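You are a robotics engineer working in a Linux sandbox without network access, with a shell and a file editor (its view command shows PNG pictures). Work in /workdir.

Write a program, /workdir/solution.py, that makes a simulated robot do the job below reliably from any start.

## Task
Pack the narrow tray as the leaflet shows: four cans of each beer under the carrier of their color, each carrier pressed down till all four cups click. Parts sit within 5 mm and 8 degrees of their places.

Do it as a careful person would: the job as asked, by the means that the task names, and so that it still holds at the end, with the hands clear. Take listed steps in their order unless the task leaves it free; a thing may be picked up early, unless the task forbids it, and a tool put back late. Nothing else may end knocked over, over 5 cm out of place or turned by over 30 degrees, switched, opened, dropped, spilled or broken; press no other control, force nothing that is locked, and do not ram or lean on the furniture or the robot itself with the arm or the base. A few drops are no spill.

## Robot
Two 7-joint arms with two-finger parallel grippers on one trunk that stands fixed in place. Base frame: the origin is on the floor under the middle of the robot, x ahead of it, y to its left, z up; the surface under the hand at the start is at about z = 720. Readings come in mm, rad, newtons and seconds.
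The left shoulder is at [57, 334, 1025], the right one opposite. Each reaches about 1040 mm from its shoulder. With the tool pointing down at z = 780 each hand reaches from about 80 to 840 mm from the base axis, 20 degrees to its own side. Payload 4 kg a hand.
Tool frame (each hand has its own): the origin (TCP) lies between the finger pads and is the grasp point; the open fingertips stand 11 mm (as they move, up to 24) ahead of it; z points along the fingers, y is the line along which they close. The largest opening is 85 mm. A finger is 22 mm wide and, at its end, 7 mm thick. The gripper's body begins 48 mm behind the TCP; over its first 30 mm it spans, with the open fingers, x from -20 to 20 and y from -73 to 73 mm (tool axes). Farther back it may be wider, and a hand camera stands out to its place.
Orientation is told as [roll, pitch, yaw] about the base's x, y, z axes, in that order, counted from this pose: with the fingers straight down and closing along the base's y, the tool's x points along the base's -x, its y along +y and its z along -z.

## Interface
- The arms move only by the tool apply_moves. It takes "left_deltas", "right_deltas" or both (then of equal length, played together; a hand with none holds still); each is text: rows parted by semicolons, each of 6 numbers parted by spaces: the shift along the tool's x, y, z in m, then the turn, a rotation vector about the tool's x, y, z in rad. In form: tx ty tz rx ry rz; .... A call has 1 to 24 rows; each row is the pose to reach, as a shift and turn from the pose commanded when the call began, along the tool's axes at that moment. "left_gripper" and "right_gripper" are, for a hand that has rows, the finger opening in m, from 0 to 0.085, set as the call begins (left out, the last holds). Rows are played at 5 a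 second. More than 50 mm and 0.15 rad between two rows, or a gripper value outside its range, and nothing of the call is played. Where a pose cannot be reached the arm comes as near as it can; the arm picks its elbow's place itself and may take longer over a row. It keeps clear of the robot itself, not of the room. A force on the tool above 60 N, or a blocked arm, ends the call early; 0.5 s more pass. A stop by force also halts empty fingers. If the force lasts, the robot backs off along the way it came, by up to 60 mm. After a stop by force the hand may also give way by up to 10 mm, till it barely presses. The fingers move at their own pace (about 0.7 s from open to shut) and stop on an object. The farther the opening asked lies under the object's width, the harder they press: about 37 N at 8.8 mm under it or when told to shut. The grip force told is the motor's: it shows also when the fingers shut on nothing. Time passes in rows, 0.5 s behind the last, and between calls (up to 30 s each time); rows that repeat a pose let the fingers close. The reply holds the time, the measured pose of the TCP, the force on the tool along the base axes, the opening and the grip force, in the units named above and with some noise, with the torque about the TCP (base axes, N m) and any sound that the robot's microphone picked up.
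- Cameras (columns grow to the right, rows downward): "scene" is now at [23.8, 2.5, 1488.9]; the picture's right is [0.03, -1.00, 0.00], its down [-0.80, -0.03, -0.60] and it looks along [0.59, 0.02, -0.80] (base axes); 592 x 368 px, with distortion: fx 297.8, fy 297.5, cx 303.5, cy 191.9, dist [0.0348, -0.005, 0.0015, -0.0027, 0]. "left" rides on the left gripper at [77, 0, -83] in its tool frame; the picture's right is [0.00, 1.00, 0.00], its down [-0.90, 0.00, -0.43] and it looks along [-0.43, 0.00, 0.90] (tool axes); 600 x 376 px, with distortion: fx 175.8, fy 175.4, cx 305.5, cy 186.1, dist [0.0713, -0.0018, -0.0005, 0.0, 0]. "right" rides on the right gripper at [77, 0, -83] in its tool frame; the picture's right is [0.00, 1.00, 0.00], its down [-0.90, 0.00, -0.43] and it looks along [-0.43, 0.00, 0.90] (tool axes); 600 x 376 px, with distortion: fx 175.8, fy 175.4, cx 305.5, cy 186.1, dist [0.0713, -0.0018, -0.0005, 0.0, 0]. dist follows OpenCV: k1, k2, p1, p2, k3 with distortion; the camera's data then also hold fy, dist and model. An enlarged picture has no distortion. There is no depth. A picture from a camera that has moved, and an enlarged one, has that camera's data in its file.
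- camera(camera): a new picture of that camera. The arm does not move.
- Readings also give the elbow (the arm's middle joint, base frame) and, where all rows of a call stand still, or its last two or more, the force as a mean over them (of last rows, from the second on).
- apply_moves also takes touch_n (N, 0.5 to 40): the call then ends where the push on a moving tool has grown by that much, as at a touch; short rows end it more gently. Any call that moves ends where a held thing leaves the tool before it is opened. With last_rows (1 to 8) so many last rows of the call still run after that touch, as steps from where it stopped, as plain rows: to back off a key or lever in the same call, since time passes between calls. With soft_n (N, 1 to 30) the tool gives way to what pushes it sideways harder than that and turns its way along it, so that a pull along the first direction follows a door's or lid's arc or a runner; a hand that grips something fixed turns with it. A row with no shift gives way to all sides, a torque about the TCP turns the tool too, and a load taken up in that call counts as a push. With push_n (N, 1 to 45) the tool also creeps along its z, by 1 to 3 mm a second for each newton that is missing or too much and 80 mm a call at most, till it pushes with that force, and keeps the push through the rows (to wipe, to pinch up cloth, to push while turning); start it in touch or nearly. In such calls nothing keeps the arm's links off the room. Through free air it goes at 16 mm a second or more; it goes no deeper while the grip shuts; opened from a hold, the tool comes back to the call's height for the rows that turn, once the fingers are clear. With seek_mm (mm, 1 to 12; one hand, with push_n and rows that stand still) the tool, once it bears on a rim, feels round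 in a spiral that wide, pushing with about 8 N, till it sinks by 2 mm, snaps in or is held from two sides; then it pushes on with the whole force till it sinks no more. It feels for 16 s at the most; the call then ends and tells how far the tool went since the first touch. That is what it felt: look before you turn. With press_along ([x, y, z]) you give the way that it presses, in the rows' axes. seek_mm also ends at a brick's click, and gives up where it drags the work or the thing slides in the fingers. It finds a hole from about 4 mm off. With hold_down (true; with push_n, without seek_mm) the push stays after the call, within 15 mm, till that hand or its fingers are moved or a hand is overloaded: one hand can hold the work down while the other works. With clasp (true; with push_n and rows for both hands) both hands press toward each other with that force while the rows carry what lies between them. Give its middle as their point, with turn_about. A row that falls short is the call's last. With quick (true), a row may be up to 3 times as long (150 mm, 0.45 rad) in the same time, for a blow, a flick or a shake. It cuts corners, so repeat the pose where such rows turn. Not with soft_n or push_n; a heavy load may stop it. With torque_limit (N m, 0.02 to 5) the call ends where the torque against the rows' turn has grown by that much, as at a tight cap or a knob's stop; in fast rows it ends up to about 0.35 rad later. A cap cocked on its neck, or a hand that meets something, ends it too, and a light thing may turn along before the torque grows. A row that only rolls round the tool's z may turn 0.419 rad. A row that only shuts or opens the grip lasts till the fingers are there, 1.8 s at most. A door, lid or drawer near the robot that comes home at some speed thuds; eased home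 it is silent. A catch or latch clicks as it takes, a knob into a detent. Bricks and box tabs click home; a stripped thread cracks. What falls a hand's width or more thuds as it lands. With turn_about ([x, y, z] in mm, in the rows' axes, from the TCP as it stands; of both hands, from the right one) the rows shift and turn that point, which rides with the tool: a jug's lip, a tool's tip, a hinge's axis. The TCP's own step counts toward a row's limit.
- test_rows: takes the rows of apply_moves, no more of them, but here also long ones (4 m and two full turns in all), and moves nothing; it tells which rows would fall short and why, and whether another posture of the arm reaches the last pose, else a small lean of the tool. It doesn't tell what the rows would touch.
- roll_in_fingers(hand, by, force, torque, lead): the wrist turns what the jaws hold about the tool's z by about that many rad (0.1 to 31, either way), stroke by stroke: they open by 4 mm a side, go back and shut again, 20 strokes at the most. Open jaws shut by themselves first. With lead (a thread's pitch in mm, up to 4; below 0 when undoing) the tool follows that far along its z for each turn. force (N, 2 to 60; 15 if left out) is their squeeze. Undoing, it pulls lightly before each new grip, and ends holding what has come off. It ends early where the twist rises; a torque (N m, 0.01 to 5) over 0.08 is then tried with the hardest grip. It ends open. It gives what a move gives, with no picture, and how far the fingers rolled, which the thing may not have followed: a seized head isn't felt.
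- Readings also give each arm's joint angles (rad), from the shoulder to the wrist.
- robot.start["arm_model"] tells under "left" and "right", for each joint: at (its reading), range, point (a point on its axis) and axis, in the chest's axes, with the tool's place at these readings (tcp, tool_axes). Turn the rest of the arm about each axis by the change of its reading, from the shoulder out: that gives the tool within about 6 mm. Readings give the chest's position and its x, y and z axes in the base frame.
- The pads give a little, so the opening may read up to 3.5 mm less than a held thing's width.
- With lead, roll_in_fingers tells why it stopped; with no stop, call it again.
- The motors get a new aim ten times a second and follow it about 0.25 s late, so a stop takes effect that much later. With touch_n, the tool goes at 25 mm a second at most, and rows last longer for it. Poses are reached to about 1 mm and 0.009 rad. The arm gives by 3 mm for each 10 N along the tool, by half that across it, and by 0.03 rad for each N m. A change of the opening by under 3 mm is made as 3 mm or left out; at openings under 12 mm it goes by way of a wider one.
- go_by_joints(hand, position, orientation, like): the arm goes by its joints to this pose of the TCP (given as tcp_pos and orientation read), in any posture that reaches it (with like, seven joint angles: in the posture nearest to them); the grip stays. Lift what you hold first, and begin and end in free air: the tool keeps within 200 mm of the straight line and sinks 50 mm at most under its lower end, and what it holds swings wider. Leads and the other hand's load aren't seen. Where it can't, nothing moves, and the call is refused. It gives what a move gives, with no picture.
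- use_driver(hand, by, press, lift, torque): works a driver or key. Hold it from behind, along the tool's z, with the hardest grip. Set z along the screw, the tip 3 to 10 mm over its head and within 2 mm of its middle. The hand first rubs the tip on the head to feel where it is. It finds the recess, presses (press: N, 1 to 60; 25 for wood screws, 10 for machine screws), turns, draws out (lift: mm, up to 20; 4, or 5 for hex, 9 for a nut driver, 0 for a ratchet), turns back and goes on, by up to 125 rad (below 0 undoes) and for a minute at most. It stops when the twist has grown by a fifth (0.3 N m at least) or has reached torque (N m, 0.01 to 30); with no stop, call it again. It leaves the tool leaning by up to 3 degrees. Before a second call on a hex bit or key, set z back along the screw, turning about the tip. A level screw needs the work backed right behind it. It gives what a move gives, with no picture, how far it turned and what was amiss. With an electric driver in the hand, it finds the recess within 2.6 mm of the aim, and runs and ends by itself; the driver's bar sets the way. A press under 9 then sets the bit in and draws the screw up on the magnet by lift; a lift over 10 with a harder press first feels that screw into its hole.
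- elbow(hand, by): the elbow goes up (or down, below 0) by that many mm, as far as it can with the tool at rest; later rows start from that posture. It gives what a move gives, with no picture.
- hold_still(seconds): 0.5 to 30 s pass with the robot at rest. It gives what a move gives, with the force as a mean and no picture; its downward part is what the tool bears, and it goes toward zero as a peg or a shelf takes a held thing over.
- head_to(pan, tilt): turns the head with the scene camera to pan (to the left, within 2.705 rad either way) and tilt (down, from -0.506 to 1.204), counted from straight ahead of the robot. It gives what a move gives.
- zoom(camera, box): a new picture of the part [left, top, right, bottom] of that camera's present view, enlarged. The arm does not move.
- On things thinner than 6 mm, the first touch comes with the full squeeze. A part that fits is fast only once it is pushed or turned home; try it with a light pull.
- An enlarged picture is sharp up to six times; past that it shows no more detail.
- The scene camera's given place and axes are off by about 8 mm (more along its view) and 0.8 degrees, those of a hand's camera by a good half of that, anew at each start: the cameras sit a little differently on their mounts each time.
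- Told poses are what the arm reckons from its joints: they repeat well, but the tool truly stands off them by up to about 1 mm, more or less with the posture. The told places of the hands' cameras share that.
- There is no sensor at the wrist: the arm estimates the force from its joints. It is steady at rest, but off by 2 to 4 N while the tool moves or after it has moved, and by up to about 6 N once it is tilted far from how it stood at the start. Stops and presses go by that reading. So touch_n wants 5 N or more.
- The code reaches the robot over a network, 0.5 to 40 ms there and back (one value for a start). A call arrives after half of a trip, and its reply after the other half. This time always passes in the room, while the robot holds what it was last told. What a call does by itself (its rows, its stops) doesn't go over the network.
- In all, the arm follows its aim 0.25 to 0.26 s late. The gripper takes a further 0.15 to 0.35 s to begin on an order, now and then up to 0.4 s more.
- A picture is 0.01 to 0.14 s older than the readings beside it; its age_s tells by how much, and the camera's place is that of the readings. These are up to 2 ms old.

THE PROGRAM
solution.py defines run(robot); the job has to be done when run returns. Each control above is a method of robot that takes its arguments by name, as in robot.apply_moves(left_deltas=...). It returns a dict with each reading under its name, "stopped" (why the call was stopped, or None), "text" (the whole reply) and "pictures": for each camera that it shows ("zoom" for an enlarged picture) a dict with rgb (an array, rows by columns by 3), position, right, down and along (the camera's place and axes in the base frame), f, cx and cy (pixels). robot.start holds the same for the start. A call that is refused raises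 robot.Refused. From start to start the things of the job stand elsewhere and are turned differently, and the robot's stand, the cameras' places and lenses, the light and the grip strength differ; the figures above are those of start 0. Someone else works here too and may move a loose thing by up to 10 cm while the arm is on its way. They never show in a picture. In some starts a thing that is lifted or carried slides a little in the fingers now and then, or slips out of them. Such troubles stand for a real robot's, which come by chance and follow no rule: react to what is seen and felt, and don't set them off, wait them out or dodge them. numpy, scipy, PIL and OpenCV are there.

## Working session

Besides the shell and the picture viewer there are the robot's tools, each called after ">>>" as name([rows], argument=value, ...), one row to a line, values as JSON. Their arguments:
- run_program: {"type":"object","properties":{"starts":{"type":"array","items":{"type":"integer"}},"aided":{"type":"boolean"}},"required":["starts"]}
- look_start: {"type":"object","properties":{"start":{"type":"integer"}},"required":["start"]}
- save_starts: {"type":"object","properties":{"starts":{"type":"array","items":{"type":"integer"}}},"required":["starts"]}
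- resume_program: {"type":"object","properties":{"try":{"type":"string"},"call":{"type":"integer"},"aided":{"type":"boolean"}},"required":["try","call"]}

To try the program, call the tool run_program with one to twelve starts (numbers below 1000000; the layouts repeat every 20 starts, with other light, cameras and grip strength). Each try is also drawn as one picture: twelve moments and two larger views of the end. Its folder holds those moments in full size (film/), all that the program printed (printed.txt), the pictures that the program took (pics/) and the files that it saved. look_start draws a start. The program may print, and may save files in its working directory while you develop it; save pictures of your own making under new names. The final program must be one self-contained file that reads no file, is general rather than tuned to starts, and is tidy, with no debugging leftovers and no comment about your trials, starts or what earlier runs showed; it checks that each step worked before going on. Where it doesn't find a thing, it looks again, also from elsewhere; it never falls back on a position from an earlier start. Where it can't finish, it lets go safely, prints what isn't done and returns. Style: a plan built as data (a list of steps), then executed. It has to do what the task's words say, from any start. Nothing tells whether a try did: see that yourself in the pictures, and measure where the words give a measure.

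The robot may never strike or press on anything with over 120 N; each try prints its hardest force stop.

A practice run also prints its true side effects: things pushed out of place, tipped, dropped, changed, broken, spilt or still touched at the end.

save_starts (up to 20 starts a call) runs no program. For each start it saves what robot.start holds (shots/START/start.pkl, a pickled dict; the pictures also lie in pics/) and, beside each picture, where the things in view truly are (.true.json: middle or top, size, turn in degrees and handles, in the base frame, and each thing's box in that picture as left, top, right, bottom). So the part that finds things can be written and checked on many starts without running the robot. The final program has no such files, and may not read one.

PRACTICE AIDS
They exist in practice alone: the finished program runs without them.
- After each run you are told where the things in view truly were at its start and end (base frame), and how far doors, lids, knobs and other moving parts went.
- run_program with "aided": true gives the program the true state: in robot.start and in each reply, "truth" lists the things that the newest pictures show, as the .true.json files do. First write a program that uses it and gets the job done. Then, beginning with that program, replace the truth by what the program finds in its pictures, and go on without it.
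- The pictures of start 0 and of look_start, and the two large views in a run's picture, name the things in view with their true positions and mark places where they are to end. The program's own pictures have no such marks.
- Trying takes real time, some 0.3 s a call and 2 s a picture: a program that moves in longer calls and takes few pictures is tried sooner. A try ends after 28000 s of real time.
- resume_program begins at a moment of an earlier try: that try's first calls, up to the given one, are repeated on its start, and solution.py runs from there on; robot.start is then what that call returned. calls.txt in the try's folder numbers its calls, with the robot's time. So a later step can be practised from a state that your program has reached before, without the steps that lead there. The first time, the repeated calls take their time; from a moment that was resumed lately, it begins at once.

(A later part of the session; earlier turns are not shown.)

```bash
cd /workdir/dev; cat p3_leaflet.py p3_tray.py p4_a_solid.py
```

```text
# ---------------------------------------------------------------- leaflet

LEAFLET_HALF_WIDTH, LEAFLET_DEPTH = 210.0, 195.0
LEAFLET_SLOPE = np.array([160.0, 0.0, 256.0])      # from the middle of its front edge to that of its top


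def leaflet_outline(eye):
    corners = [share * LEAFLET_SLOPE + (0, side * LEAFLET_HALF_WIDTH, 0) for share, side in ((0, -1), (0, 1), (1, 1), (1, -1))]
    for a, b in zip(corners, corners[1:] + corners[:1]):
        yield np.linspace(a, b, 42)[1:-1], np.tile(b - a, (40, 1)), np.zeros(40)


def find_leaflet(view, tray, lids):
    """The leaflet that stands behind the tray, as a frame at the middle of its front edge."""
    fits = []
    for aside, yaw in itertools.product((-130, 0, 130), (-0.16, 0.0, 0.16)):
        leaflet = level_solid(tray.centre + (160, aside, 3 - TRAY_HEIGHT), yaw)
        for search, blur in ((80, 6.0), (10, 3.0)):
            edges = solid_edges(view, leaflet, leaflet_outline, lids)
            edges.design = edges.design[:, [0, 1, 5]] / (1, 1, 4)
            edges.visible &= (tray.outside(view.at_height(edges.points, tray.centre[2]), TRAY_INSIDE) > 10) \
                | (edges.points[:, 2] > tray.centre[2])
            trials = trial_grid((search, 0.7 * blur), (search, 0.7 * blur), (min(search, 18), 0.7 * blur))
            change, found = match_edges(view, edges, trials, blur, 0.02)
            leaflet = leaflet.nudged(lifted(change, 0.0), change[2] / 200 * UP)
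        fits.append((found.sum(), Frame(leaflet.centre, leaflet.yaw)))
    debug("leaflet", sorted(f[0] for f in fits))
    return max(fits, key=lambda fit: fit[0])[1]

# ---------------------------------------------------------------- tray

def tray_edges(view, tray):
    """The inner and outer edges of the tray's rim, which is brighter than the wall seen below it."""
    parts = []
    for axis in (0, 1):
        runs = np.arange(6 - TRAY_INSIDE[1 - axis], TRAY_INSIDE[1 - axis] - 5, (5.0, 2.5)[axis])
        for side in (1, -1):
            for outward in (1, -1):
                own = np.zeros((len(runs), 2))
                own[:, axis] = side * (TRAY_INSIDE[axis] + TRAY_WALLS[axis] * (outward > 0))
                own[:, 1 - axis] = runs
                points = lifted(tray.to_base(own), tray.centre[2])
                normals = np.tile(turned(np.eye(2)[axis] * side * outward, tray.yaw), (len(runs), 1))
                slope = ((view.place - points)[:, :2] * normals).sum(1) / (view.place[2] - tray.centre[2])
                design = rigid_design(points, normals, tray.centre, 200.0)
                parts.append(Edges(points, normals, -1.0 * (slope > 0.06), design, np.ones(len(runs), bool)))
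    return joined(parts)


def fit_tray(view, guess, lids, packed=(), search=4.0):
    """Fits the tray's rim, together with the `packed` lids (given in the tray's own axes), where
    the cans under `lids` don't hide it. Gives the tray and the share of its edges that is there."""
    tray, share = guess, 0.0
    blur = max(0.6, 0.9 * view.grain(guess.centre))
    step = max(0.8, search / 8)
    for trials in (trial_grid(*[(search, step)] * 3), trial_grid(*[(1.0, 0.5)] * 3)):
        parts = [tray_edges(view, tray)]
        for own in packed:
            lid = lifted(tray.to_base(own), tray.centre[2] - TRAY_HEIGHT + TRAY_FLOOR + CAN_HEIGHT)
            parts.append(lid_edges(view, lid)[0])
            parts[-1].design = rigid_design(parts[-1].points, parts[-1].normals, tray.centre, 200.0)
        edges = joined(parts)
        edges.visible &= view.sees(edges.points, lids)
        change, found = match_edges(view, edges, trials, blur, 0.015)
        tray = Frame(tray.centre + [*change[:2], 0], tray.yaw + change[2] / 200)
        sure, ends = edges.visible & (edges.signs != 0), np.abs(edges.normals @ unit(tray.yaw)) < 0.7
        share = min(found[part].sum() / max(part.sum(), 30) for part in (sure & ends, sure & ~ends))
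    return tray, share


def follow_cans(tray, packed, lids):
    """Where the tray lies if the `packed` cans (in its own axes) have moved with it to some of the lids."""
    first = packed[0]
    span, lids, options = max((own - first for own in packed), key=norm), np.array(lids)[:, :2], [(np.inf, tray)]
    for a, b in itertools.permutations(lids, 2):
        yaw = wrapped(bearing(b - a) - bearing(span))
        moved = Frame(lifted(a - turned(first, yaw), tray.centre[2]), yaw)
        if abs(yaw - tray.yaw) < 0.7:
            options.append((np.minimum(norm(moved.to_base(packed)[:, None] - lids).min(1), 10).sum(), moved))
    return min(options, key=lambda option: option[0])[1]


def find_tray(view, low, high, z, lids):
    """The place within a box of the table that looks most like the tray's rim."""
    step = 2.0
    grid = level_grid(np.array(low) - (110, 230), np.array(high) + (110, 230), step, z)
    valid = view.sees(grid.reshape(-1, 3), lids).reshape(grid.shape[:2])
    light = cv2.GaussianBlur(np.log(view.colours(grid).mean(-1) + 12), (0, 0), 0.8)
    slopes = [np.tanh(slope / 0.05) * valid for slope in np.gradient(light)]
    middle, guesses = lifted((np.array(low) + high) / 2, z), []
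    for yaw in np.radians(np.arange(-30, 30.1, 1.0)):
        edges = tray_edges(view, Frame(middle, yaw))
        cells = np.rint((edges.points - middle)[:, :2] / step).astype(int) + (90, 120)
        score = 0
        for axis, slope in enumerate(slopes):
            kernel = np.zeros((181, 241), np.float32)
            np.add.at(kernel, tuple(cells.T), edges.signs * edges.normals[:, axis])
            score = score + cv2.filter2D(slope, -1, kernel, borderType=cv2.BORDER_CONSTANT)
        guesses += [(score[at], Frame(grid[at], yaw)) for at in peaks(score, 9, 0, 2)]
    guesses.sort(key=lambda guess: -guess[0])
    fits = [fit_tray(view, guess, lids, search=6.0) for _, guess in guesses[:5]]
    return max(fits, key=lambda fit: fit[1], default=(Frame(middle, 0.0), 0))[0]


# ---------------------------------------------------------------- things that may lean

@dataclass
class Solid:
    """A carrier or a can in any pose; the last of the `axes` points to its top."""
    centre: np.ndarray
    axes: np.ndarray
    share: float = 0.0
    colour: str = ""

    @property
    def yaw(self):
        return bearing(self.axes[:2, 0] + [self.axes[1, 1], -self.axes[0, 1]])

    @property
    def lean(self):
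        return math.acos(np.clip(self.axes[2, 2], -1, 1))

    def to_base(self, points):
        return self.centre + points @ self.axes.T

    def to_own(self, points):
        return (points - self.centre) @ self.axes

    def nudged(self, shift=0.0, turn=0.0):
        return replace(self, centre=self.centre + shift, axes=Rotation.from_rotvec(turn + 0 * UP).as_matrix() @ self.axes)


def level_solid(centre, yaw):
    return Solid(np.array(centre, float), np.eye(3)).nudged(turn=yaw * UP)


def solid_edges(view, solid, outline, lids):
    """The edges that `outline` gives for the camera's place, as points, tangents and signs in the solid's
    own axes. The parameters are shifts along x, y and the line of sight, and three turns."""
    own, tangents, signs = (np.concatenate(part) for part in zip(*outline(solid.to_own(view.place))))
    points = solid.to_base(own)
    rays = points - view.place

    def apparent(motion):
        return motion[..., :2] - motion[..., 2:] * rays[:, :2] / rays[:, 2:]

    normals = turned(apparent(tangents @ solid.axes.T), -math.pi / 2)
    normals /= norm(normals)[:, None] + 1e-9
    motions = [*np.eye(3)[:2], (view.place - solid.centre) / 70]
    motions += [np.cross(axis, points - solid.centre) / 50 for axis in np.eye(3)]
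    design = np.stack([(apparent(motion) * normals).sum(1) for motion in motions], 1)
    return Edges(points, normals, signs, design, view.sees(points, lids))


def fit_solid(view, solid, outline, lids, search):
    """Lays a solid's outline on the picture's edges; its `share` tells how much of it is there."""
    blur, step = max(0.6, 0.9 * view.grain(solid.centre)), max(1.0, search / 5)
    coarse = trial_grid((search, step), (search, step), (3, 1.5), (0, 1), (0, 1), (search, step))
    for trials in (coarse, *[trial_grid(*[(size, size)] * 6) for size in (2.0, 1.5, 1.0)], np.zeros((1, 6))):
        edges = solid_edges(view, solid, outline, lids)
        change, found = match_edges(view, edges, trials, blur, 0.015)
        solid = solid.nudged([*change[:2], 0] + (view.place - solid.centre) * change[2] / 70, change[3:] / 50)
        solid.share = found.sum() / max(edges.visible.sum(), 80)
        if solid.share < 0.25:
            break
    return solid


def best_fit(fits):
    """The best of the fits that aren't None; a good one ends the search."""
    best = None
    for fit in filter(None, fits):
        best = fit if not best or fit.share > best.share else best
        if best.share > 0.75:
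            break
    return best
```

```bash
cd /workdir/dev; cat p4_carrier.py p4_fallen.py p5_hand.py
```

```text
# ---------------------------------------------------------------- carriers

def carrier_outline(eye):
    """The outline of the four cups, the bore of the grip ring and, from close by, the shaded side of
    the disc on each cup. A carrier's centre lies in the plane of its cups' tops."""
    ways = lifted(unit(np.linspace(0, 2 * math.pi, 72, endpoint=False)), 0.0)
    for corner in lifted(CORNERS, 0.0):
        normals = ways[ways @ corner / norm(corner) > -0.35]
        slope = ((eye - corner - normals * CUP_RADIUS) * normals).sum(1, keepdims=True) / max(eye[2], 1.0)
        skirt = SKIRT_RADIUS + SKIRT_DEPTH * slope > CUP_RADIUS + CUP_SHOULDER * slope
        outmost = np.where(skirt, normals * SKIRT_RADIUS - SKIRT_DEPTH * UP, normals * CUP_RADIUS - CUP_SHOULDER * UP)
        yield corner + outmost, np.cross(UP, normals), np.zeros(len(normals))
        facing = ways[(ways @ (eye - corner) > 0.3 * eye[2]) & (norm(eye) < 300)]
        yield corner + facing * DISC_RADIUS, np.cross(UP, facing), np.ones(len(facing))
    yield ways * RING_BORE + RING_HEIGHT * UP, np.cross(UP, ways), 1.0 * (ways @ eye < 0)


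def fit_carrier(view, guess, lids, search):
    """The carrier near `guess`, or None."""
    carrier = fit_solid(view, guess, carrier_outline, lids, search)
    if carrier.share < 0.58 or carrier.lean > 0.9:
        return None
    tops = carrier.to_base(lifted(CORNERS[:, None] * np.array([[0.8], [1.0], [1.3]]), 0.0))
    names = [colour_name(np.median(view.colours(cup), 0), 0.31) for cup in tops if view.sees(cup, lids).sum() > 1]
    carrier.colour = max(BEERS, key=names.count)
    return carrier if names.count(carrier.colour) > 0.7 * len(names) else None


def find_carriers(view, low, high, z, lids, leans=(0.0,)):
    """All carriers that the view shows within a box of the table, with their cups near height z and
    leaning by about one of the angles."""
    step = 1.5
    grid = level_grid(low, high, step, z)
    valid = view.sees(grid.reshape(-1, 3), lids).reshape(grid.shape[:2]).astype(np.float32)
    votes = circle_votes(view.colours(grid), valid, step, (27.0, 32.0))
    votes = ndimage.gaussian_filter(ndimage.maximum_filter(votes, 3), 1.0)
    middle, padded = lifted((np.array(low) + high) / 2, z), np.pad(votes, 60)
    poses = [level_solid(middle, yaw).nudged(turn=lifted(lean * unit(way), 0.0))
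             for lean in leans for way in np.arange(8 if lean else 1) * math.pi / 4
             for yaw in np.radians(np.arange(-45, 45, 4.5))]
    best, which = np.zeros(votes.shape), np.zeros(votes.shape, int)
    for index, pose in enumerate(poses):
        cells = np.rint((view.at_height(pose.to_base(lifted(CORNERS, 0.0)), z) - middle)[:, :2] / step).astype(int) + 60
        score = np.mean([padded[i:i + votes.shape[0], j:j + votes.shape[1]] for i, j in cells], 0)
        best, which = np.maximum(best, score), np.where(score > best, index, which)
    fits = [fit_carrier(view, replace(poses[which[at]], centre=grid[at]), lids, 6.0) for at in peaks(best, 21, 0.13, 10)]
    return [carrier for carrier in fits if carrier]


# ---------------------------------------------------------------- fallen cans

CAN_PROFILE = np.array([[24.5, 0], [31.6, 6.8], [CAN_RADIUS, 9.5], [CAN_RADIUS, 142], [26.8, 153],
                        [26.8, CAN_HEIGHT]]) - [0, CAN_HEIGHT / 2]
CAN_HULL = np.concatenate([lifted(r * unit(np.arange(16) * math.pi / 8), h) for r, h in CAN_PROFILE])


def can_outline(eye):
    """A can's contour, and the circles at its two ends and at those of its printed sleeve."""
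    facing, arcs = bearing(eye), [math.pi * (eye[2] < CAN_PROFILE[0, 1])]
    for (r, h), (next_r, next_h) in zip(CAN_PROFILE, CAN_PROFILE[1:]):
        cosine = (r + (eye[2] - h) * (next_r - r) / (next_h - h)) / max(norm(eye[:2]), 1e-6)
        arcs.append(math.acos(np.clip(cosine, -1, 1)))
        for way in unit(facing + np.array([-1, 1]) * arcs[-1])[:2 * (abs(cosine) < 1)]:
            ends = lifted(way * [[r], [next_r]], np.array([h, next_h]))
            points = np.linspace(*ends, int(norm(ends[1] - ends[0]) / 2.5) + 2)[1:-1]
            yield points, np.tile(ends[1] - ends[0], (len(points), 1)), np.zeros(len(points))
    rim = math.pi if eye[2] > CAN_PROFILE[-1, 1] else min(arcs[5], arcs[4] + 0.2)
    for (r, h), arc in zip(CAN_PROFILE[[0, 1, 4, 5]], (max(arcs[:2]), max(arcs[1:3]), arcs[4], rim)):
        ways = lifted(unit(facing + np.arange(-arc, arc, 2.5 / r)), 0.0)
        yield r * ways + h * UP, np.cross(UP, ways), np.zeros(len(ways))


def underside(can):
    return can.to_base(CAN_HULL)[:, 2].min()


def resting_can(point, yaw, rise):
    """A can whose lowest edge is level with the point, and whose axis rises toward `yaw` by an angle."""
    can = Solid(point, Rotation.from_euler("yz", [math.pi / 2 - rise, yaw]).as_matrix())
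    return can.nudged((point[2] - underside(can)) * UP)


def unlike_table(colours, valid):
    """From -1 for the hue of the table and the tray to 1 for hues far from it; 0 where nothing is known."""
    hues = np.log(colours + 8) @ [[1, -1], [0, 2], [-1, -1]]
    return (np.clip((norm(hues - np.median(hues[valid], 0)) - 0.38) / 0.12, -1, 1) * valid).astype(np.float32)


def guess_fallen_cans(view, low, high, table, is_free):
    """Poses in which a can would cover a patch of unlike colour within a box of the table, the likeliest
    first. `is_free` tells which points the view shows with no known thing before or behind them."""
    step, reach = 4.0, 45
    grid = level_grid(low, high, step, table + CAN_RADIUS)
    valid = is_free(view, grid.reshape(-1, 3)).reshape(grid.shape[:2])
    if valid.sum() < 500:
        return []
    unlike, middle = unlike_table(view.colours(grid), valid), grid[valid].mean(0)
    poses = [resting_can(lifted(middle, table), yaw, rise) for rise in (0.0, 0.3, 0.6, 0.95)
             for yaw in np.arange(0, 2 * math.pi if rise else math.pi, math.pi / 18)]
    best, which = np.zeros(valid.shape), np.zeros(valid.shape, int)
    for index, pose in enumerate(poses):
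        cells = (view.at_height(pose.to_base(CAN_HULL), middle[2]) - middle)[:, 1::-1] / step + reach
        shape = cv2.fillConvexPoly(np.zeros((2 * reach + 1,) * 2, np.float32), cv2.convexHull(np.rint(cells).astype(int)), 1)
        shape -= 0.7 * (cv2.dilate(shape, np.ones((7, 7))) - shape)
        score = cv2.filter2D(unlike, -1, shape, borderType=cv2.BORDER_CONSTANT) / 700 - 0.1 * abs(pose.axes[2, 2])
        best, which = np.maximum(best, score), np.where(score > best, index, which)
    return [replace(poses[which[at]].nudged(grid[at] - middle), share=best[at]) for at in peaks(best, 21, 0.2, 6)]

# ---------------------------------------------------------------- hands

TOOL_DOWN = np.diag([-1.0, 1.0, -1.0])


class Setback(Exception):
    """A step didn't go as planned; it is tried again from a fresh look."""


@dataclass
class Pose:
    """A pose of the TCP; `tilt` leans the hand toward its camera, about the closing line."""
    place: np.ndarray
    yaw: float
    tilt: float = 0.0
    roll: float = 0.0

    @property
    def angles(self):
        return np.array([self.yaw, self.tilt, self.roll])

    @property
    def axes(self):
        return Rotation.from_euler("xyz", [self.roll, -self.tilt, self.yaw]).as_matrix() @ TOOL_DOWN

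    def shifted(self, x=0.0, y=0.0, z=0.0):
        return replace(self, place=self.place + [x, y, z])

    def at(self, z):
        return replace(self, place=lifted(self.place, z))


def fingertip(opening):
    """How far the fingertips stand ahead of the TCP."""
    return math.sqrt(57.15 ** 2 - (opening / 2 - 5.9) ** 2) - 33.0


def gripper_boxes(opening):
    """Pads, their backs, knuckles and links as (low corner, high corner) in the tool's axes."""
    tip, half = fingertip(opening), opening / 2
    finger = np.array([[[-11, half, tip - 38], [11, half + 7.5, tip]],
                       [[-8, half + 7, tip - 38], [8, half + 14.5, tip - 6]],
                       [[-19.5, half + 1, tip - 50], [19.5, half + 16, tip - 37]],
                       [[-14, half + 14, tip - 100], [14, half + 34, tip - 43]],
                       [[-19.5, 0, -85], [19.5, half + 8, min(-48, tip - 50)]]])
    return np.concatenate([finger, np.sort(finger * [1, -1, 1], 1)])


def gripper_outline(opening):
    """Points on the lower edges of the gripper and its camera."""
    boxes = np.r_[gripper_boxes(opening), [[[67, -16, -115], [98, 16, -83]]]]
    shares = np.stack(np.meshgrid([0, 0.5, 1], [0, 0.5, 1], [0.5, 1]), -1).reshape(-1, 3)
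    return (boxes[:, :1] + shares * (boxes[:, 1:] - boxes[:, :1])).reshape(-1, 3)


def room(points, lids):
    """The least gap between the points and the standing cans under these lids."""
    if not len(lids):
        return 100.0
    offsets = points[:, None] - np.asarray(lids)[None]
    radii = np.interp(offsets[..., 2], [-14, -4], [CAN_RADIUS, 27.5])
    return np.maximum(norm(offsets[..., :2]) - radii, offsets[..., 2]).min()


def zoom_box(view, points, least=100):
    """The part of the view that holds the points, as a box for an enlarged picture."""
    pixels = view.project(np.reshape(points, (-1, 3)))
    pixels = np.clip(pixels[pixels[:, 0] > -9e3] if (pixels[:, 0] > -9e3).any() else pixels, 0, view.size)
    shape = view.size / view.size[0]
    half = min(max(least, *(np.ptp(pixels, axis=0) / shape)), view.size[0]) * shape / 2
    middle = np.clip((pixels.min(0) + pixels.max(0)) / 2, half, view.size - half)
    return [int(value) for value in (*(middle - half), *(middle + half))]


def around(points, reach):
    return np.reshape(points, (-1, 1, 3)) + lifted(unit(np.arange(8) * math.pi / 4) * reach, 0.0)


class Hand:
    def __init__(self, robot, name):
        self.robot, self.name, self.side = robot, name, 1 if name == "left" else -1
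        self.reply, self.load, self.snaps = robot.start, None, 0
        self.aim = self.measured_pose()
        joints = robot.start["arm_model"][name]
        shoulder, elbow, wrist = np.array(joints["point"])[[1, 3, 5]]
        self.shoulder = shoulder + robot.start["chest position"]
        self.span, self.length = norm(elbow - shoulder) + norm(wrist - elbow), norm(joints["tcp"] - wrist)
        self.mount, self.bias = np.zeros(6), np.zeros(2)
        self.lens = View(robot.start["pictures"][name])
        place, axes = self.measured()
        self.lens_on_tool = (self.lens.place - place) @ axes, axes.T @ self.lens.axes

    def reading(self, what):
        return np.array(self.reply[f"{self.name}_{what}"], float)

    def measured_pose(self):
        roll, pitch, yaw = self.reading("orientation")
        return Pose(self.reading("tcp_pos"), wrapped(yaw - self.side * 1.4) + self.side * 1.4, -pitch, roll)

    def measured(self):
        here = self.measured_pose()
        return here.place, here.axes

    def to_base(self, point):
        place, axes = self.measured()
        return place + axes @ point

    def to_tool(self, point):
        place, axes = self.measured()
        return (point - place) @ axes

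    def heading(self, place):
        return bearing(place - self.shoulder)

    def slack(self, pose):
        """How far, in mm, a pose lies within the arm's easy range."""
        stretch = norm(pose.place - self.length * pose.axes[:, 2] - self.shoulder)
        turn = self.side * (pose.yaw - self.heading(pose.place))
        return min(self.span - 12 - stretch, stretch - 262, 200 * (turn + 0.45), 200 * (2.7 - turn))

    def rows(self, poses, step, turn):
        rows = []
        for a, b in zip([self.aim, *poses], poses):
            count = max(1, math.ceil(max(norm(b.place - a.place) / step, norm(b.angles - a.angles) / turn)))
            rows += [Pose(a.place + (b.place - a.place) * k, *a.angles + (b.angles - a.angles) * k)
                     for k in np.arange(1, count + 1) / count]
        return rows

    def deltas(self, rows):
        axes = self.aim.axes
        steps = [np.r_[(row.place - self.aim.place) @ axes / 1000, Rotation.from_matrix(axes.T @ row.axes).as_rotvec()]
                 for row in rows]
        return {f"{self.name}_deltas": "; ".join(" ".join(f"{value:.6f}" for value in step) for step in steps)}

    def reaches(self, *poses):
        return "fall short" not in self.robot.test_rows(**self.deltas(self.rows(poses, 500, 1.2)))["text"]

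    def play(self, rows, opening=None, **options):
        """Plays the rows; gives the reason if they were stopped."""
        if opening is not None:
            options[f"{self.name}_gripper"] = opening / 1000
        self.reply = self.robot.apply_moves(**self.deltas(rows), **options)
        self.snaps += str(self.reply.get("heard")).count("snap")
        debug_reply(self.reply)
        stopped, start, end, here = self.reply["stopped"], self.aim, rows[-1], self.measured_pose()
        self.aim = here if stopped else end
        if stopped and "lies on the row's line" in stopped:
            way = (end.place - start.place) / max(norm(end.place - start.place), 1e-6)
            self.aim = replace(end, place=start.place + way * ((here.place - start.place) @ way))
        return stopped

    def miss(self):
        """How far the tool is from its aim, a turn counted by what it does 100 mm away."""
        here = self.measured_pose()
        return max(norm(self.aim.place - here.place), 100 * norm(self.aim.angles - here.angles))

    def glide(self, rows, opening=None):
        for first in range(0, len(rows), 24):
            stopped = self.play(rows[first:first + 24], opening)
            if stopped:
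                raise Setback(f"the {self.name} hand was stopped: {stopped}")

    def move(self, *poses, opening=None, step=40.0):
        """Moves through free air, and reckons on from where the tool then stands."""
        for way in (poses, poses[-1:], poses[-1:]):
            self.glide(self.rows(way, step, 0.13) + [poses[-1]], opening)
            if self.miss() < 3.5:
                self.aim = replace(self.aim, place=self.reading("tcp_pos"))
                return
            debug("short", self.reading("tcp_pos") - poses[-1].place, self.miss(), self.measured_pose().angles - self.aim.angles, self.reading("joint angles"))
            self.glide([self.aim] * 3)
            self.aim = self.measured_pose()
        raise Setback(f"the {self.name} hand fell short of its aim")

    def swing_to(self, pose, joints):
        """Goes to a pose by the joints, in the posture nearest to the given one."""
        self.reply = self.robot.go_by_joints(hand=self.name, position=pose.place.tolist(),
                                             orientation=[0.0, -pose.tilt, pose.yaw], like=joints)
        self.aim = pose
        if self.reply["stopped"] or norm(self.reading("tcp_pos") - pose.place) > 5:
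            self.aim = self.measured_pose()
            raise Setback(f"the {self.name} arm didn't get to its rest")

    def feel(self, pose, force, step=10.0):
        """Moves slowly toward a pose; tells whether something was touched on the way."""
        rows = self.rows([pose], step, 0.1)
        for first in range(0, len(rows), 24):
            stopped = self.play(rows[first:first + 24], touch_n=force)
            if stopped and "as much as was asked" not in stopped:
                raise Setback(f"the {self.name} hand was stopped: {stopped}")
            if stopped:
                return True
        return False

    def grip(self, opening):
        self.play([self.aim] * 5, opening)
        return float(self.reading("grip_width"))

    def centre(self, point, xy, within=0.35):
        """Brings a point that rides with the tool over a place on the table."""
        for _ in range(3):
            miss = xy[:2] - self.to_base(point)[:2]
            if norm(miss) < within:
                break
            self.move(self.aim.shifted(*miss), step=10.0)

    def look(self, points=None):
        """A picture from the hand's camera, enlarged to the points if there are any."""
        place, axes = self.measured()
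        if points is None:
            picture = self.robot.camera(camera=self.name)["pictures"][self.name]
        else:
            self.lens.told_place, self.lens.told_axes = place + axes @ self.lens_on_tool[0], axes @ self.lens_on_tool[1]
            self.lens.remount(self.mount)
            picture = self.robot.zoom(camera=self.name, box=zoom_box(self.lens, points))["pictures"]["zoom"]
        view = View(picture, self.mount)
        view.gripper = place, axes, gripper_boxes(float(self.reading("grip_width")))
        return view
```

```bash
cd /workdir/dev; cat p6_cell.py p7_routes.py
```

```text
# ---------------------------------------------------------------- the workplace

NOMINAL_TABLE = 720.0
TABLE_LOW, TABLE_HIGH = np.array([170.0, -700.0]), np.array([920.0, 700.0])
LEAFLET_REACH = 335.0
EASY_JOINTS = [-1.3, 0.48, -1.4, 1.5, 0.47, 1.58, 2.65]


def adjust_cameras(sightings, mounts, z):
    """Finds the cameras' mounts and the lids' height for which all sightings of a lid agree."""
    places, owners = [], []
    for _, _, lid in sightings:
        gaps = [norm(lid.centre[:2] - place) for place in places]
        if min(gaps, default=1e9) > 40:
            places.append(lid.centre[:2])
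        owners.append(int(np.argmin([norm(lid.centre[:2] - place) for place in places])))
    names = list(mounts)
    cameras = np.array([names.index(name) for name, _, _ in sightings])
    told_places = np.array([view.told_place for _, view, _ in sightings])
    told_axes = np.array([view.told_axes for _, view, _ in sightings])
    rays = np.array([(lid.centre - view.place) @ view.axes for _, view, lid in sightings])
    leeway = np.r_[np.tile([8.0] * 3 + [0.015] * 3, 3), 10.0] / 0.3
    expected = np.r_[np.zeros(18), NOMINAL_TABLE + CAN_HEIGHT]

    def misses(values):
        own = values[:18].reshape(3, 6)[cameras]
        origins = told_places + np.einsum("nij,nj->ni", told_axes, own[:, :3])
        ways = np.einsum("nij,nj->ni", told_axes, Rotation.from_rotvec(own[:, 3:]).apply(rays))
        hits = origins + ways * ((values[18] - origins[:, 2]) / ways[:, 2])[:, None]
        return np.r_[(hits[:, :2] - values[19:].reshape(-1, 2)[owners]).ravel(), (values[:19] - expected) / leeway]

    values = np.r_[np.concatenate([mounts[name] for name in names]), z, np.ravel(places)]
    for loss, scale in (("soft_l1", 1.0), ("cauchy", 0.5)):
        values = least_squares(misses, values, loss=loss, f_scale=scale, x_scale="jac").x
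    errors = norm(misses(values)[:-19].reshape(-1, 2))
    agreeing = {name: int((errors[cameras == i] < 1.0).sum()) for i, name in enumerate(names)}
    debug("adjust", len(errors), agreeing, "median", np.median(errors), "max", errors.max(), "z", values[18], values[:18].reshape(3, 6) * ([1] * 3 + [57.3] * 3))
    return dict(zip(names, values[:18].reshape(3, 6))), values[18], agreeing


class Workplace:
    """The hands, the head camera and what was last seen of the cans and the tray."""

    def __init__(self, robot):
        self.robot = robot
        self.hands = [Hand(robot, "left"), Hand(robot, "right")]
        self.table, self.head_mount, self.head = NOMINAL_TABLE, np.zeros(6), None
        self.cans, self.carriers, self.tray, self.rack, self.stands = [], [], None, None, []
        self.calibrated, self.surveyed, self.snaps = False, False, [0, 0, 0]

    @property
    def lid_level(self):
        return self.table + CAN_HEIGHT

    def lids(self, without=None):
        return [can.centre for can in self.cans if can is not without]

    def in_tray(self, point):
        return self.tray is not None and bool(np.all(np.abs(self.tray.to_own(point)) < TRAY_INSIDE))

    def slot(self, column, row):
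        """Where a packed can's lid belongs; columns count from the left, rows from the back."""
        return lifted(self.tray.to_base(np.array([0.5 - row, 2.5 - column]) * PITCH), self.lid_level + TRAY_FLOOR)

    def seated(self, column, row):
        """The can that stands rightly in a slot, or None. While a slot beside it is still to be
        filled, it has to stand the more exactly."""
        beside = np.array([self.slot(column, 1 - row), self.slot(min(column + 1, 5), row)])
        tolerance = 5.0 if np.all(can_gaps(beside, self.lids()) < -50) else 3.0
        return next((can for can in self.cans if can.colour == BEERS[column // 2]
                     and norm(can.centre - self.slot(column, row)) < tolerance), None)

    def packed(self, without=None):
        """The cans that stand rightly in the tray."""
        cans = [self.seated(*slot) for slot in np.ndindex(6, 2)] if self.tray else []
        return [can for can in cans if can and can is not without]

    def in_tray_axes(self, cans):
        return [self.tray.to_own(can.centre) for can in cans]

    def bounds(self, *points):
        """The part of the table that is known from where things have stood on it."""
        known = np.array([point[:2] for point in (*self.stands, *points, *self.tray_outline())])
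        return known.min(0) - (25, 45), known.max(0) + 45

    def near_leaflet(self, points, free=None):
        """Where a can might touch the leaflet behind the tray, given that the place `free` is free."""
        corners = self.tray.to_base(np.sign(CORNERS) * (TRAY_INSIDE + TRAY_WALLS))
        behind, aside = corners[:, 0].max(), np.abs(points[..., 1] - self.rack.centre[1])
        reach = LEAFLET_REACH
        if free is not None and free[0] > behind:
            reach = min(reach, abs(free[1] - self.rack.centre[1]) - 3)
        return (points[..., 0] > behind) & (aside < reach)

    def rest_pose(self, hand):
        return Pose(np.array([400.0, hand.side * 500.0, self.table + 380]), hand.side * 0.2)

    def park(self, hand):
        """Brings an arm out of the head camera's way, in a posture with room to turn the wrist."""
        rest = self.rest_pose(hand)
        if norm(hand.aim.place - rest.place) > 5:
            if hand.aim.place[2] < self.lid_level + 55:
                hand.move(hand.aim.at(self.lid_level + 70), step=25.0)
            if hand.reaches(rest):
                hand.move(rest, step=48.0)
            elif hand.aim.place[2] < self.lid_level + 130:
                hand.move(hand.aim.at(self.lid_level + 140))
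        if norm(hand.aim.place - rest.place) > 5 or np.abs(hand.reading("joint angles") - EASY_JOINTS).max() > 0.8:
            debug("swing", hand.name, hand.aim.place, hand.reading("joint angles"))
            hand.swing_to(rest, EASY_JOINTS)

    def make_ready(self):
        for hand in self.hands:
            hand.move(hand.aim.at(self.rest_pose(hand).place[2]), opening=WIDE_OPEN)
            self.park(hand)
        self.robot.head_to(pan=0.0, tilt=0.96)
        self.head = View(self.robot.camera(camera="scene")["pictures"]["scene"])

    def overlook(self, points):
        """An enlarged picture of these points from the head camera."""
        self.head.remount(self.head_mount)
        return View(self.robot.zoom(camera="scene", box=zoom_box(self.head, points))["pictures"]["zoom"], self.head_mount)

    def sweep(self, z):
        """Enlarged pictures that cover the whole table, each with its box."""
        size = (TABLE_HIGH - TABLE_LOW) / (2, 3)
        for cell in np.ndindex(2, 3):
            low, high = TABLE_LOW + size * cell - 35, TABLE_LOW + size * cell + size + 35
            yield self.overlook(level_grid(low, high + 1, 20.0, z)), low, high

    def note_lids(self, found, view, low, high):
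        """Adds the view's lids to those found; a lid in the tray stands higher by the tray's floor."""
        for lid in find_lids(view, low, high, self.lid_level):
            if self.in_tray(lid.centre):
                lid.centre = view.at_height(lid.centre, self.lid_level + TRAY_FLOOR)
            if all(norm(lid.centre - other.centre) > 40 for other in found):
                found.append(lid)

    def calibration_poses(self, hand, middle):
        offset, lens_axes = hand.lens_on_tool
        for turn, tilt, distance in ((-0.45, 0, 240), (0.2, 0.45, 260), (0.8, 0, 300), (1.4, -0.4, 240),
                                     (1.6, 0.4, 260), (2.0, 0, 220), (2.55, 0, 280)):
            pose = Pose(middle, hand.heading(middle) + hand.side * turn, tilt)
            pose.place = middle - pose.axes @ (offset + distance * lens_axes[:, 2])
            if hand.slack(pose) > 0:
                yield pose

    def calibrate(self):
        """Looks at the standing cans from many sides to learn how each camera truly sits."""
        self.make_ready()
        self.cans = []
        for view, low, high in self.sweep(self.lid_level):
            self.note_lids(self.cans, view, low, high)
        views = []
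        for hand in self.hands:
            own = np.array([lid for lid in self.lids() if hand.side * (lid[1] - np.mean(self.lids(), 0)[1]) > 0])
            if len(own) < 3:
                raise Setback(f"too few cans are seen on the {hand.name}")
            middle = own.mean(0)
            nearest = own[np.argsort(norm(own - middle))[:5]]
            views.append(("scene", self.overlook(around(own, 50))))
            for pose in self.calibration_poses(hand, middle):
                if hand.reaches(pose):
                    hand.move(pose)
                    debug('cal pose', pose.place, pose.yaw, pose.tilt, hand.reading('joint angles'))
                    views.append((hand.name, hand.look(around(nearest, 40))))
            self.park(hand)
        mounts, z = {name: np.zeros(6) for name in ("left", "right", "scene")}, self.lid_level
        low, high = np.min(self.lids(), 0)[:2] - 70, np.max(self.lids(), 0)[:2] + 70
        for _ in range(2):
            sightings = [(name, view, lid) for name, view in views for lid in find_lids(view, low, high, z, 0.85)]
            mounts, z, agreeing = adjust_cameras(sightings, mounts, z)
            for name, view in views:
                view.remount(mounts[name])
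        if min(agreeing.values()) < 7:
            raise Setback("the cameras' views of the cans don't agree")
        self.table, self.head_mount = z - CAN_HEIGHT, mounts["scene"]
        for hand in self.hands:
            hand.mount = mounts[hand.name]
        self.calibrated = True
        debug("CAL", (self.table, self.head_mount.tolist(), [h.mount.tolist() for h in self.hands]))

    def tray_outline(self):
        corners = self.tray.to_base(np.sign(CORNERS) * (TRAY_INSIDE + 20))
        return np.r_[lifted(corners, self.tray.centre[2] - 15), lifted(corners, self.lid_level + 10)]

    def search_tray(self, packed):
        """Finds the tray anywhere on the table: by the cans in it, or by its rim while they are few."""
        rim, low, high = self.table + TRAY_HEIGHT, np.array([340.0, -260.0]), np.array([760.0, 260.0])
        view = self.overlook(level_grid(low - (80, 200), high + (80, 200), 20.0, rim))
        lids = [lid.centre for lid in find_lids(view, TABLE_LOW, TABLE_HIGH, self.lid_level + TRAY_FLOOR)]
        if len(packed) > 2 and len(lids) > 2:
            self.tray = follow_cans(self.tray, packed, lids)
        else:
            self.tray = find_tray(view, low, high, rim, lids)
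            middle = self.tray.centre[:2]
            self.tray = find_tray(self.overlook(self.tray_outline()), middle - 40, middle + 40, rim, lids)

    def survey_tray(self):
        """Finds the tray anew, helped by the places of the packed cans in it; gives the cans seen in it."""
        known, packed = self.tray, self.in_tray_axes(self.packed())
        for attempt, helping in enumerate((packed, packed, [])):
            if attempt or not known:
                self.search_tray(helping)
            outline, found = self.tray_outline(), []
            view = self.overlook(outline)
            self.note_lids(found, view, outline.min(0)[:2] - 60, outline.max(0)[:2] + 60)
            lids = [can.centre for can in found]
            shown = [own for own in helping if can_gaps(self.tray.to_base(own), lids) < 9 - 2 * CAN_RADIUS]
            tray, share = fit_tray(view, self.tray, lids, shown if len(shown) > len(helping) / 3 else helping, 8.0)
            debug("survey tray", tray.centre, math.degrees(tray.yaw), share)
            if share > 0.62:
                shift = norm(tray.centre - self.tray.centre) + abs(tray.yaw - self.tray.yaw) * TRAY_INSIDE[1]
                self.tray = tray if shift > 1.0 or not helping else self.tray
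                debug("  packed", " ".join("%s%s" % (c.colour[0], (lambda o: o - (np.floor(o / PITCH) + 0.5) * PITCH)(self.tray.to_own(c.centre)).round(1)) for c in sorted(found, key=lambda c: -c.centre[1]) if self.in_tray(c.centre)))
                return [can for can in found if self.in_tray(can.centre)]
            self.tray = known
        raise Setback("the tray isn't seen")

    def survey_cans(self):
        found = self.survey_tray()
        for side in (1, -1):
            loose = [lid for lid in self.lids() if not self.in_tray(lid) and side * self.tray.to_own(lid)[1] > 0]
            if loose:
                points = around(loose, 60).reshape(-1, 3)
                self.note_lids(found, self.overlook(points), points.min(0)[:2], points.max(0)[:2])
        if len(found) < 12:
            for view, low, high in self.sweep(self.lid_level):
                self.note_lids(found, view, low, high)
        self.cans = found
        self.stands += [lid for lid in self.lids() if not self.in_tray(lid)
                        and all(norm(lid - stand) > 20 for stand in self.stands)]
        debug("survey cans", len(found), " ".join("%s%s" % (c.colour[0], c.centre[:2].round()) for c in found if not self.in_tray(c.centre)))

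    def survey_full_tray(self):
        """Follows the full tray, whose rim is mostly hidden, by the bare lids and the pressed cups."""
        outline, z = around(self.tray_outline(), 40).reshape(-1, 3), self.lid_level + TRAY_FLOOR
        tops = [lid.centre for lid in find_lids(self.overlook(outline), outline.min(0) - 60, outline.max(0) + 60, z)]
        covered = []
        for carrier in self.carriers:
            if self.snaps[BEERS.index(carrier.colour)]:
                tops += list(self.head.at_height(carrier.to_base(lifted(CORNERS, 0.0)), z + CUP_OVER_LID - CLICK_TRAVEL))
            elif carrier.centre[2] > z:
                covered.append(carrier.colour)
        if len(tops) < 3:
            raise Setback("the packed cans aren't seen")
        owns, tops = np.array(self.in_tray_axes(self.cans)), lifted(tops, z)
        telling = [own for own, can in zip(owns, self.cans) if can.colour not in covered]
        for tray in (self.tray, follow_cans(self.tray, telling, tops)):
            gaps = norm(tray.to_base(owns)[:, None] - tops[:, :2])
            shown, nearest = gaps.min(1) < 6, tops[gaps.argmin(1)]
            if shown.sum() > max(2, 0.9 * len(tops)):
                self.tray = fitted_frame(owns[shown], nearest[shown], tray.centre[2])
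                for can, own, top, seen in zip(self.cans, owns, nearest, shown):
                    can.centre = top if seen else lifted(self.tray.to_base(own), z)
                debug("survey full", self.tray.centre, math.degrees(self.tray.yaw), shown.sum(), " ".join("%s%s" % (c.colour[0], (lambda o: o - (np.floor(o / PITCH) + 0.5) * PITCH)(self.tray.to_own(c.centre)).round(1)) for c in sorted(self.cans, key=lambda c: -c.centre[1])))
                return
        raise Setback("the packed cans don't stand as they did")

    def survey_carriers(self):
        """Finds the carriers in front of the tray and on top of the cans, level ones first."""
        found, middle = {}, self.tray.centre[:2]
        boxes = [(middle - (350, 400), middle + (-20, 400), self.table + RACK_CUP_HEIGHT)]
        if self.rack:
            boxes += [(middle - (180, 310), middle + (180, 310), self.lid_level + TRAY_FLOOR + CUP_OVER_LID)]
        views = [(self.overlook(level_grid(low, high, 20.0, z)), low, high, z) for low, high, z in boxes]
        for leans, view in itertools.product(((0.0,), (0.15, 0.3), (0.45, 0.6)), views):
            if sum(carrier.share > 0.72 for carrier in found.values()) < 3:
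                for carrier in find_carriers(*view, self.lids(), leans):
                    found[carrier.colour] = max(carrier, found.get(carrier.colour, carrier), key=lambda fit: fit.share)
        self.carriers = list(found.values())
        debug("survey carriers", " ".join("%s%s yaw %.1f lean %.1f %.2f" % (c.colour[0], c.centre.round(1), math.degrees(c.yaw), math.degrees(c.lean), c.share) for c in self.carriers))
        if not self.rack:
            if len(self.carriers) < 2:
                raise Setback("the carriers aren't seen")
            self.rack = Frame(np.mean([carrier.centre for carrier in self.carriers], 0), 0.0)

    def survey(self):
        """With the hands out of the way, finds the things on the table anew."""
        for hand in self.hands:
            self.park(hand)
        if len(self.packed()) == 12:
            self.survey_carriers()
            self.survey_full_tray()
        else:
            self.survey_cans()
            if not self.rack or len(self.packed()) == 12:
                self.survey_carriers()
        self.surveyed = True

# ---------------------------------------------------------------- routes

LOW_RISE, HIGH_RISE = TRAY_HEIGHT + 14, CAN_HEIGHT + 24
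CELL, LEAST_GAP, EASY_GAP = 5.0, 8.0, 28.0


def can_gaps(points, lids):
    """The gap that a can at each of the points would have to the nearest standing can."""
    if not len(lids):
        return np.full(points.shape[:-1], 100.0)
    return norm(points[..., None, :2] - np.asarray(lids)[:, :2]).min(-1) - 2 * CAN_RADIUS


def distances(path):
    return np.r_[0, np.cumsum(norm(np.diff(path, axis=0)))]


def along(path, lengths):
    return np.stack([np.interp(lengths, distances(path), axis) for axis in path.T], -1)


class Routes:
    """The ways from one place to all others for a can that is carried low, between the standing
    cans and mostly over level ground, so that it lands on its foot if it slips."""

    def __init__(self, place, start, others):
        self.start, self.others = start[:2], others
        low, high = place.bounds(start)
        self.low = self.start - np.ceil((self.start - low) / CELL) * CELL
        self.cells = level_grid(self.low, high + CELL, CELL, 0.0)[..., :2]
        gaps = can_gaps(self.cells, others)
        uneven = (np.abs(place.tray.outside(self.cells, TRAY_INSIDE + 2)) < CAN_RADIUS) \
            | (place.rack.outside(self.cells, RACK_SIZE) < CAN_RADIUS)
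        tolls = 1 + 3 * uneven + 6 * place.near_leaflet(self.cells + (28, 0))
        tolls = tolls + 8 * np.clip(1 - gaps / EASY_GAP, 0, 1) ** 2 + 40 * np.clip(1 - gaps / LEAST_GAP, 0, 2)
        tolls[(gaps < -5) | place.near_leaflet(self.cells, start)] = np.inf
        index, links = np.arange(tolls.size).reshape(tolls.shape), []
        for i, j in ((0, 1), (1, 0), (1, 1), (1, -1), (1, 2), (1, -2), (2, 1), (2, -1)):
            here = index[:len(index) - i, max(-j, 0):index.shape[1] - max(j, 0)].ravel()
            there = here + i * index.shape[1] + j
            links.append(np.c_[(tolls.flat[here] + tolls.flat[there]) / 2 * math.hypot(i, j) * CELL, here, there])
        links = np.concatenate(links)
        weights, here, there = links[np.isfinite(links[:, 0])].T
        graph = sparse.csr_matrix((weights, (here.astype(int), there.astype(int))), (tolls.size,) * 2)
        self.costs, self.sources = dijkstra(graph, False, self.index(start), True)

    def index(self, point):
        cell = np.rint((point[:2] - self.low) / CELL).astype(int)
        return np.ravel_multi_index(cell, self.cells.shape[:2], mode="clip")

    def cost(self, goal):
        return self.costs[self.index(goal)]

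    def path(self, goal):
        """The way to a goal as points in the plane, or None if there is no room for one."""
        trail = [self.index(goal)]
        if not np.isfinite(self.costs[trail[0]]):
            return None
        while self.sources[trail[-1]] >= 0:
            trail.append(self.sources[trail[-1]])
        path = self.cells.reshape(-1, 2)[trail[::-1]]
        lengths = np.arange(0, distances(path)[-1] + 1, 3.0)
        path = ndimage.gaussian_filter1d(along(path, lengths), 2, axis=0, mode="nearest")
        path = path[(norm(path - self.start) > 20) & (norm(path - goal[:2]) > 20)]
        if can_gaps(path, self.others).min(initial=100) < LEAST_GAP:
            return None
        return np.r_[[self.start], path, [goal[:2]]]
```

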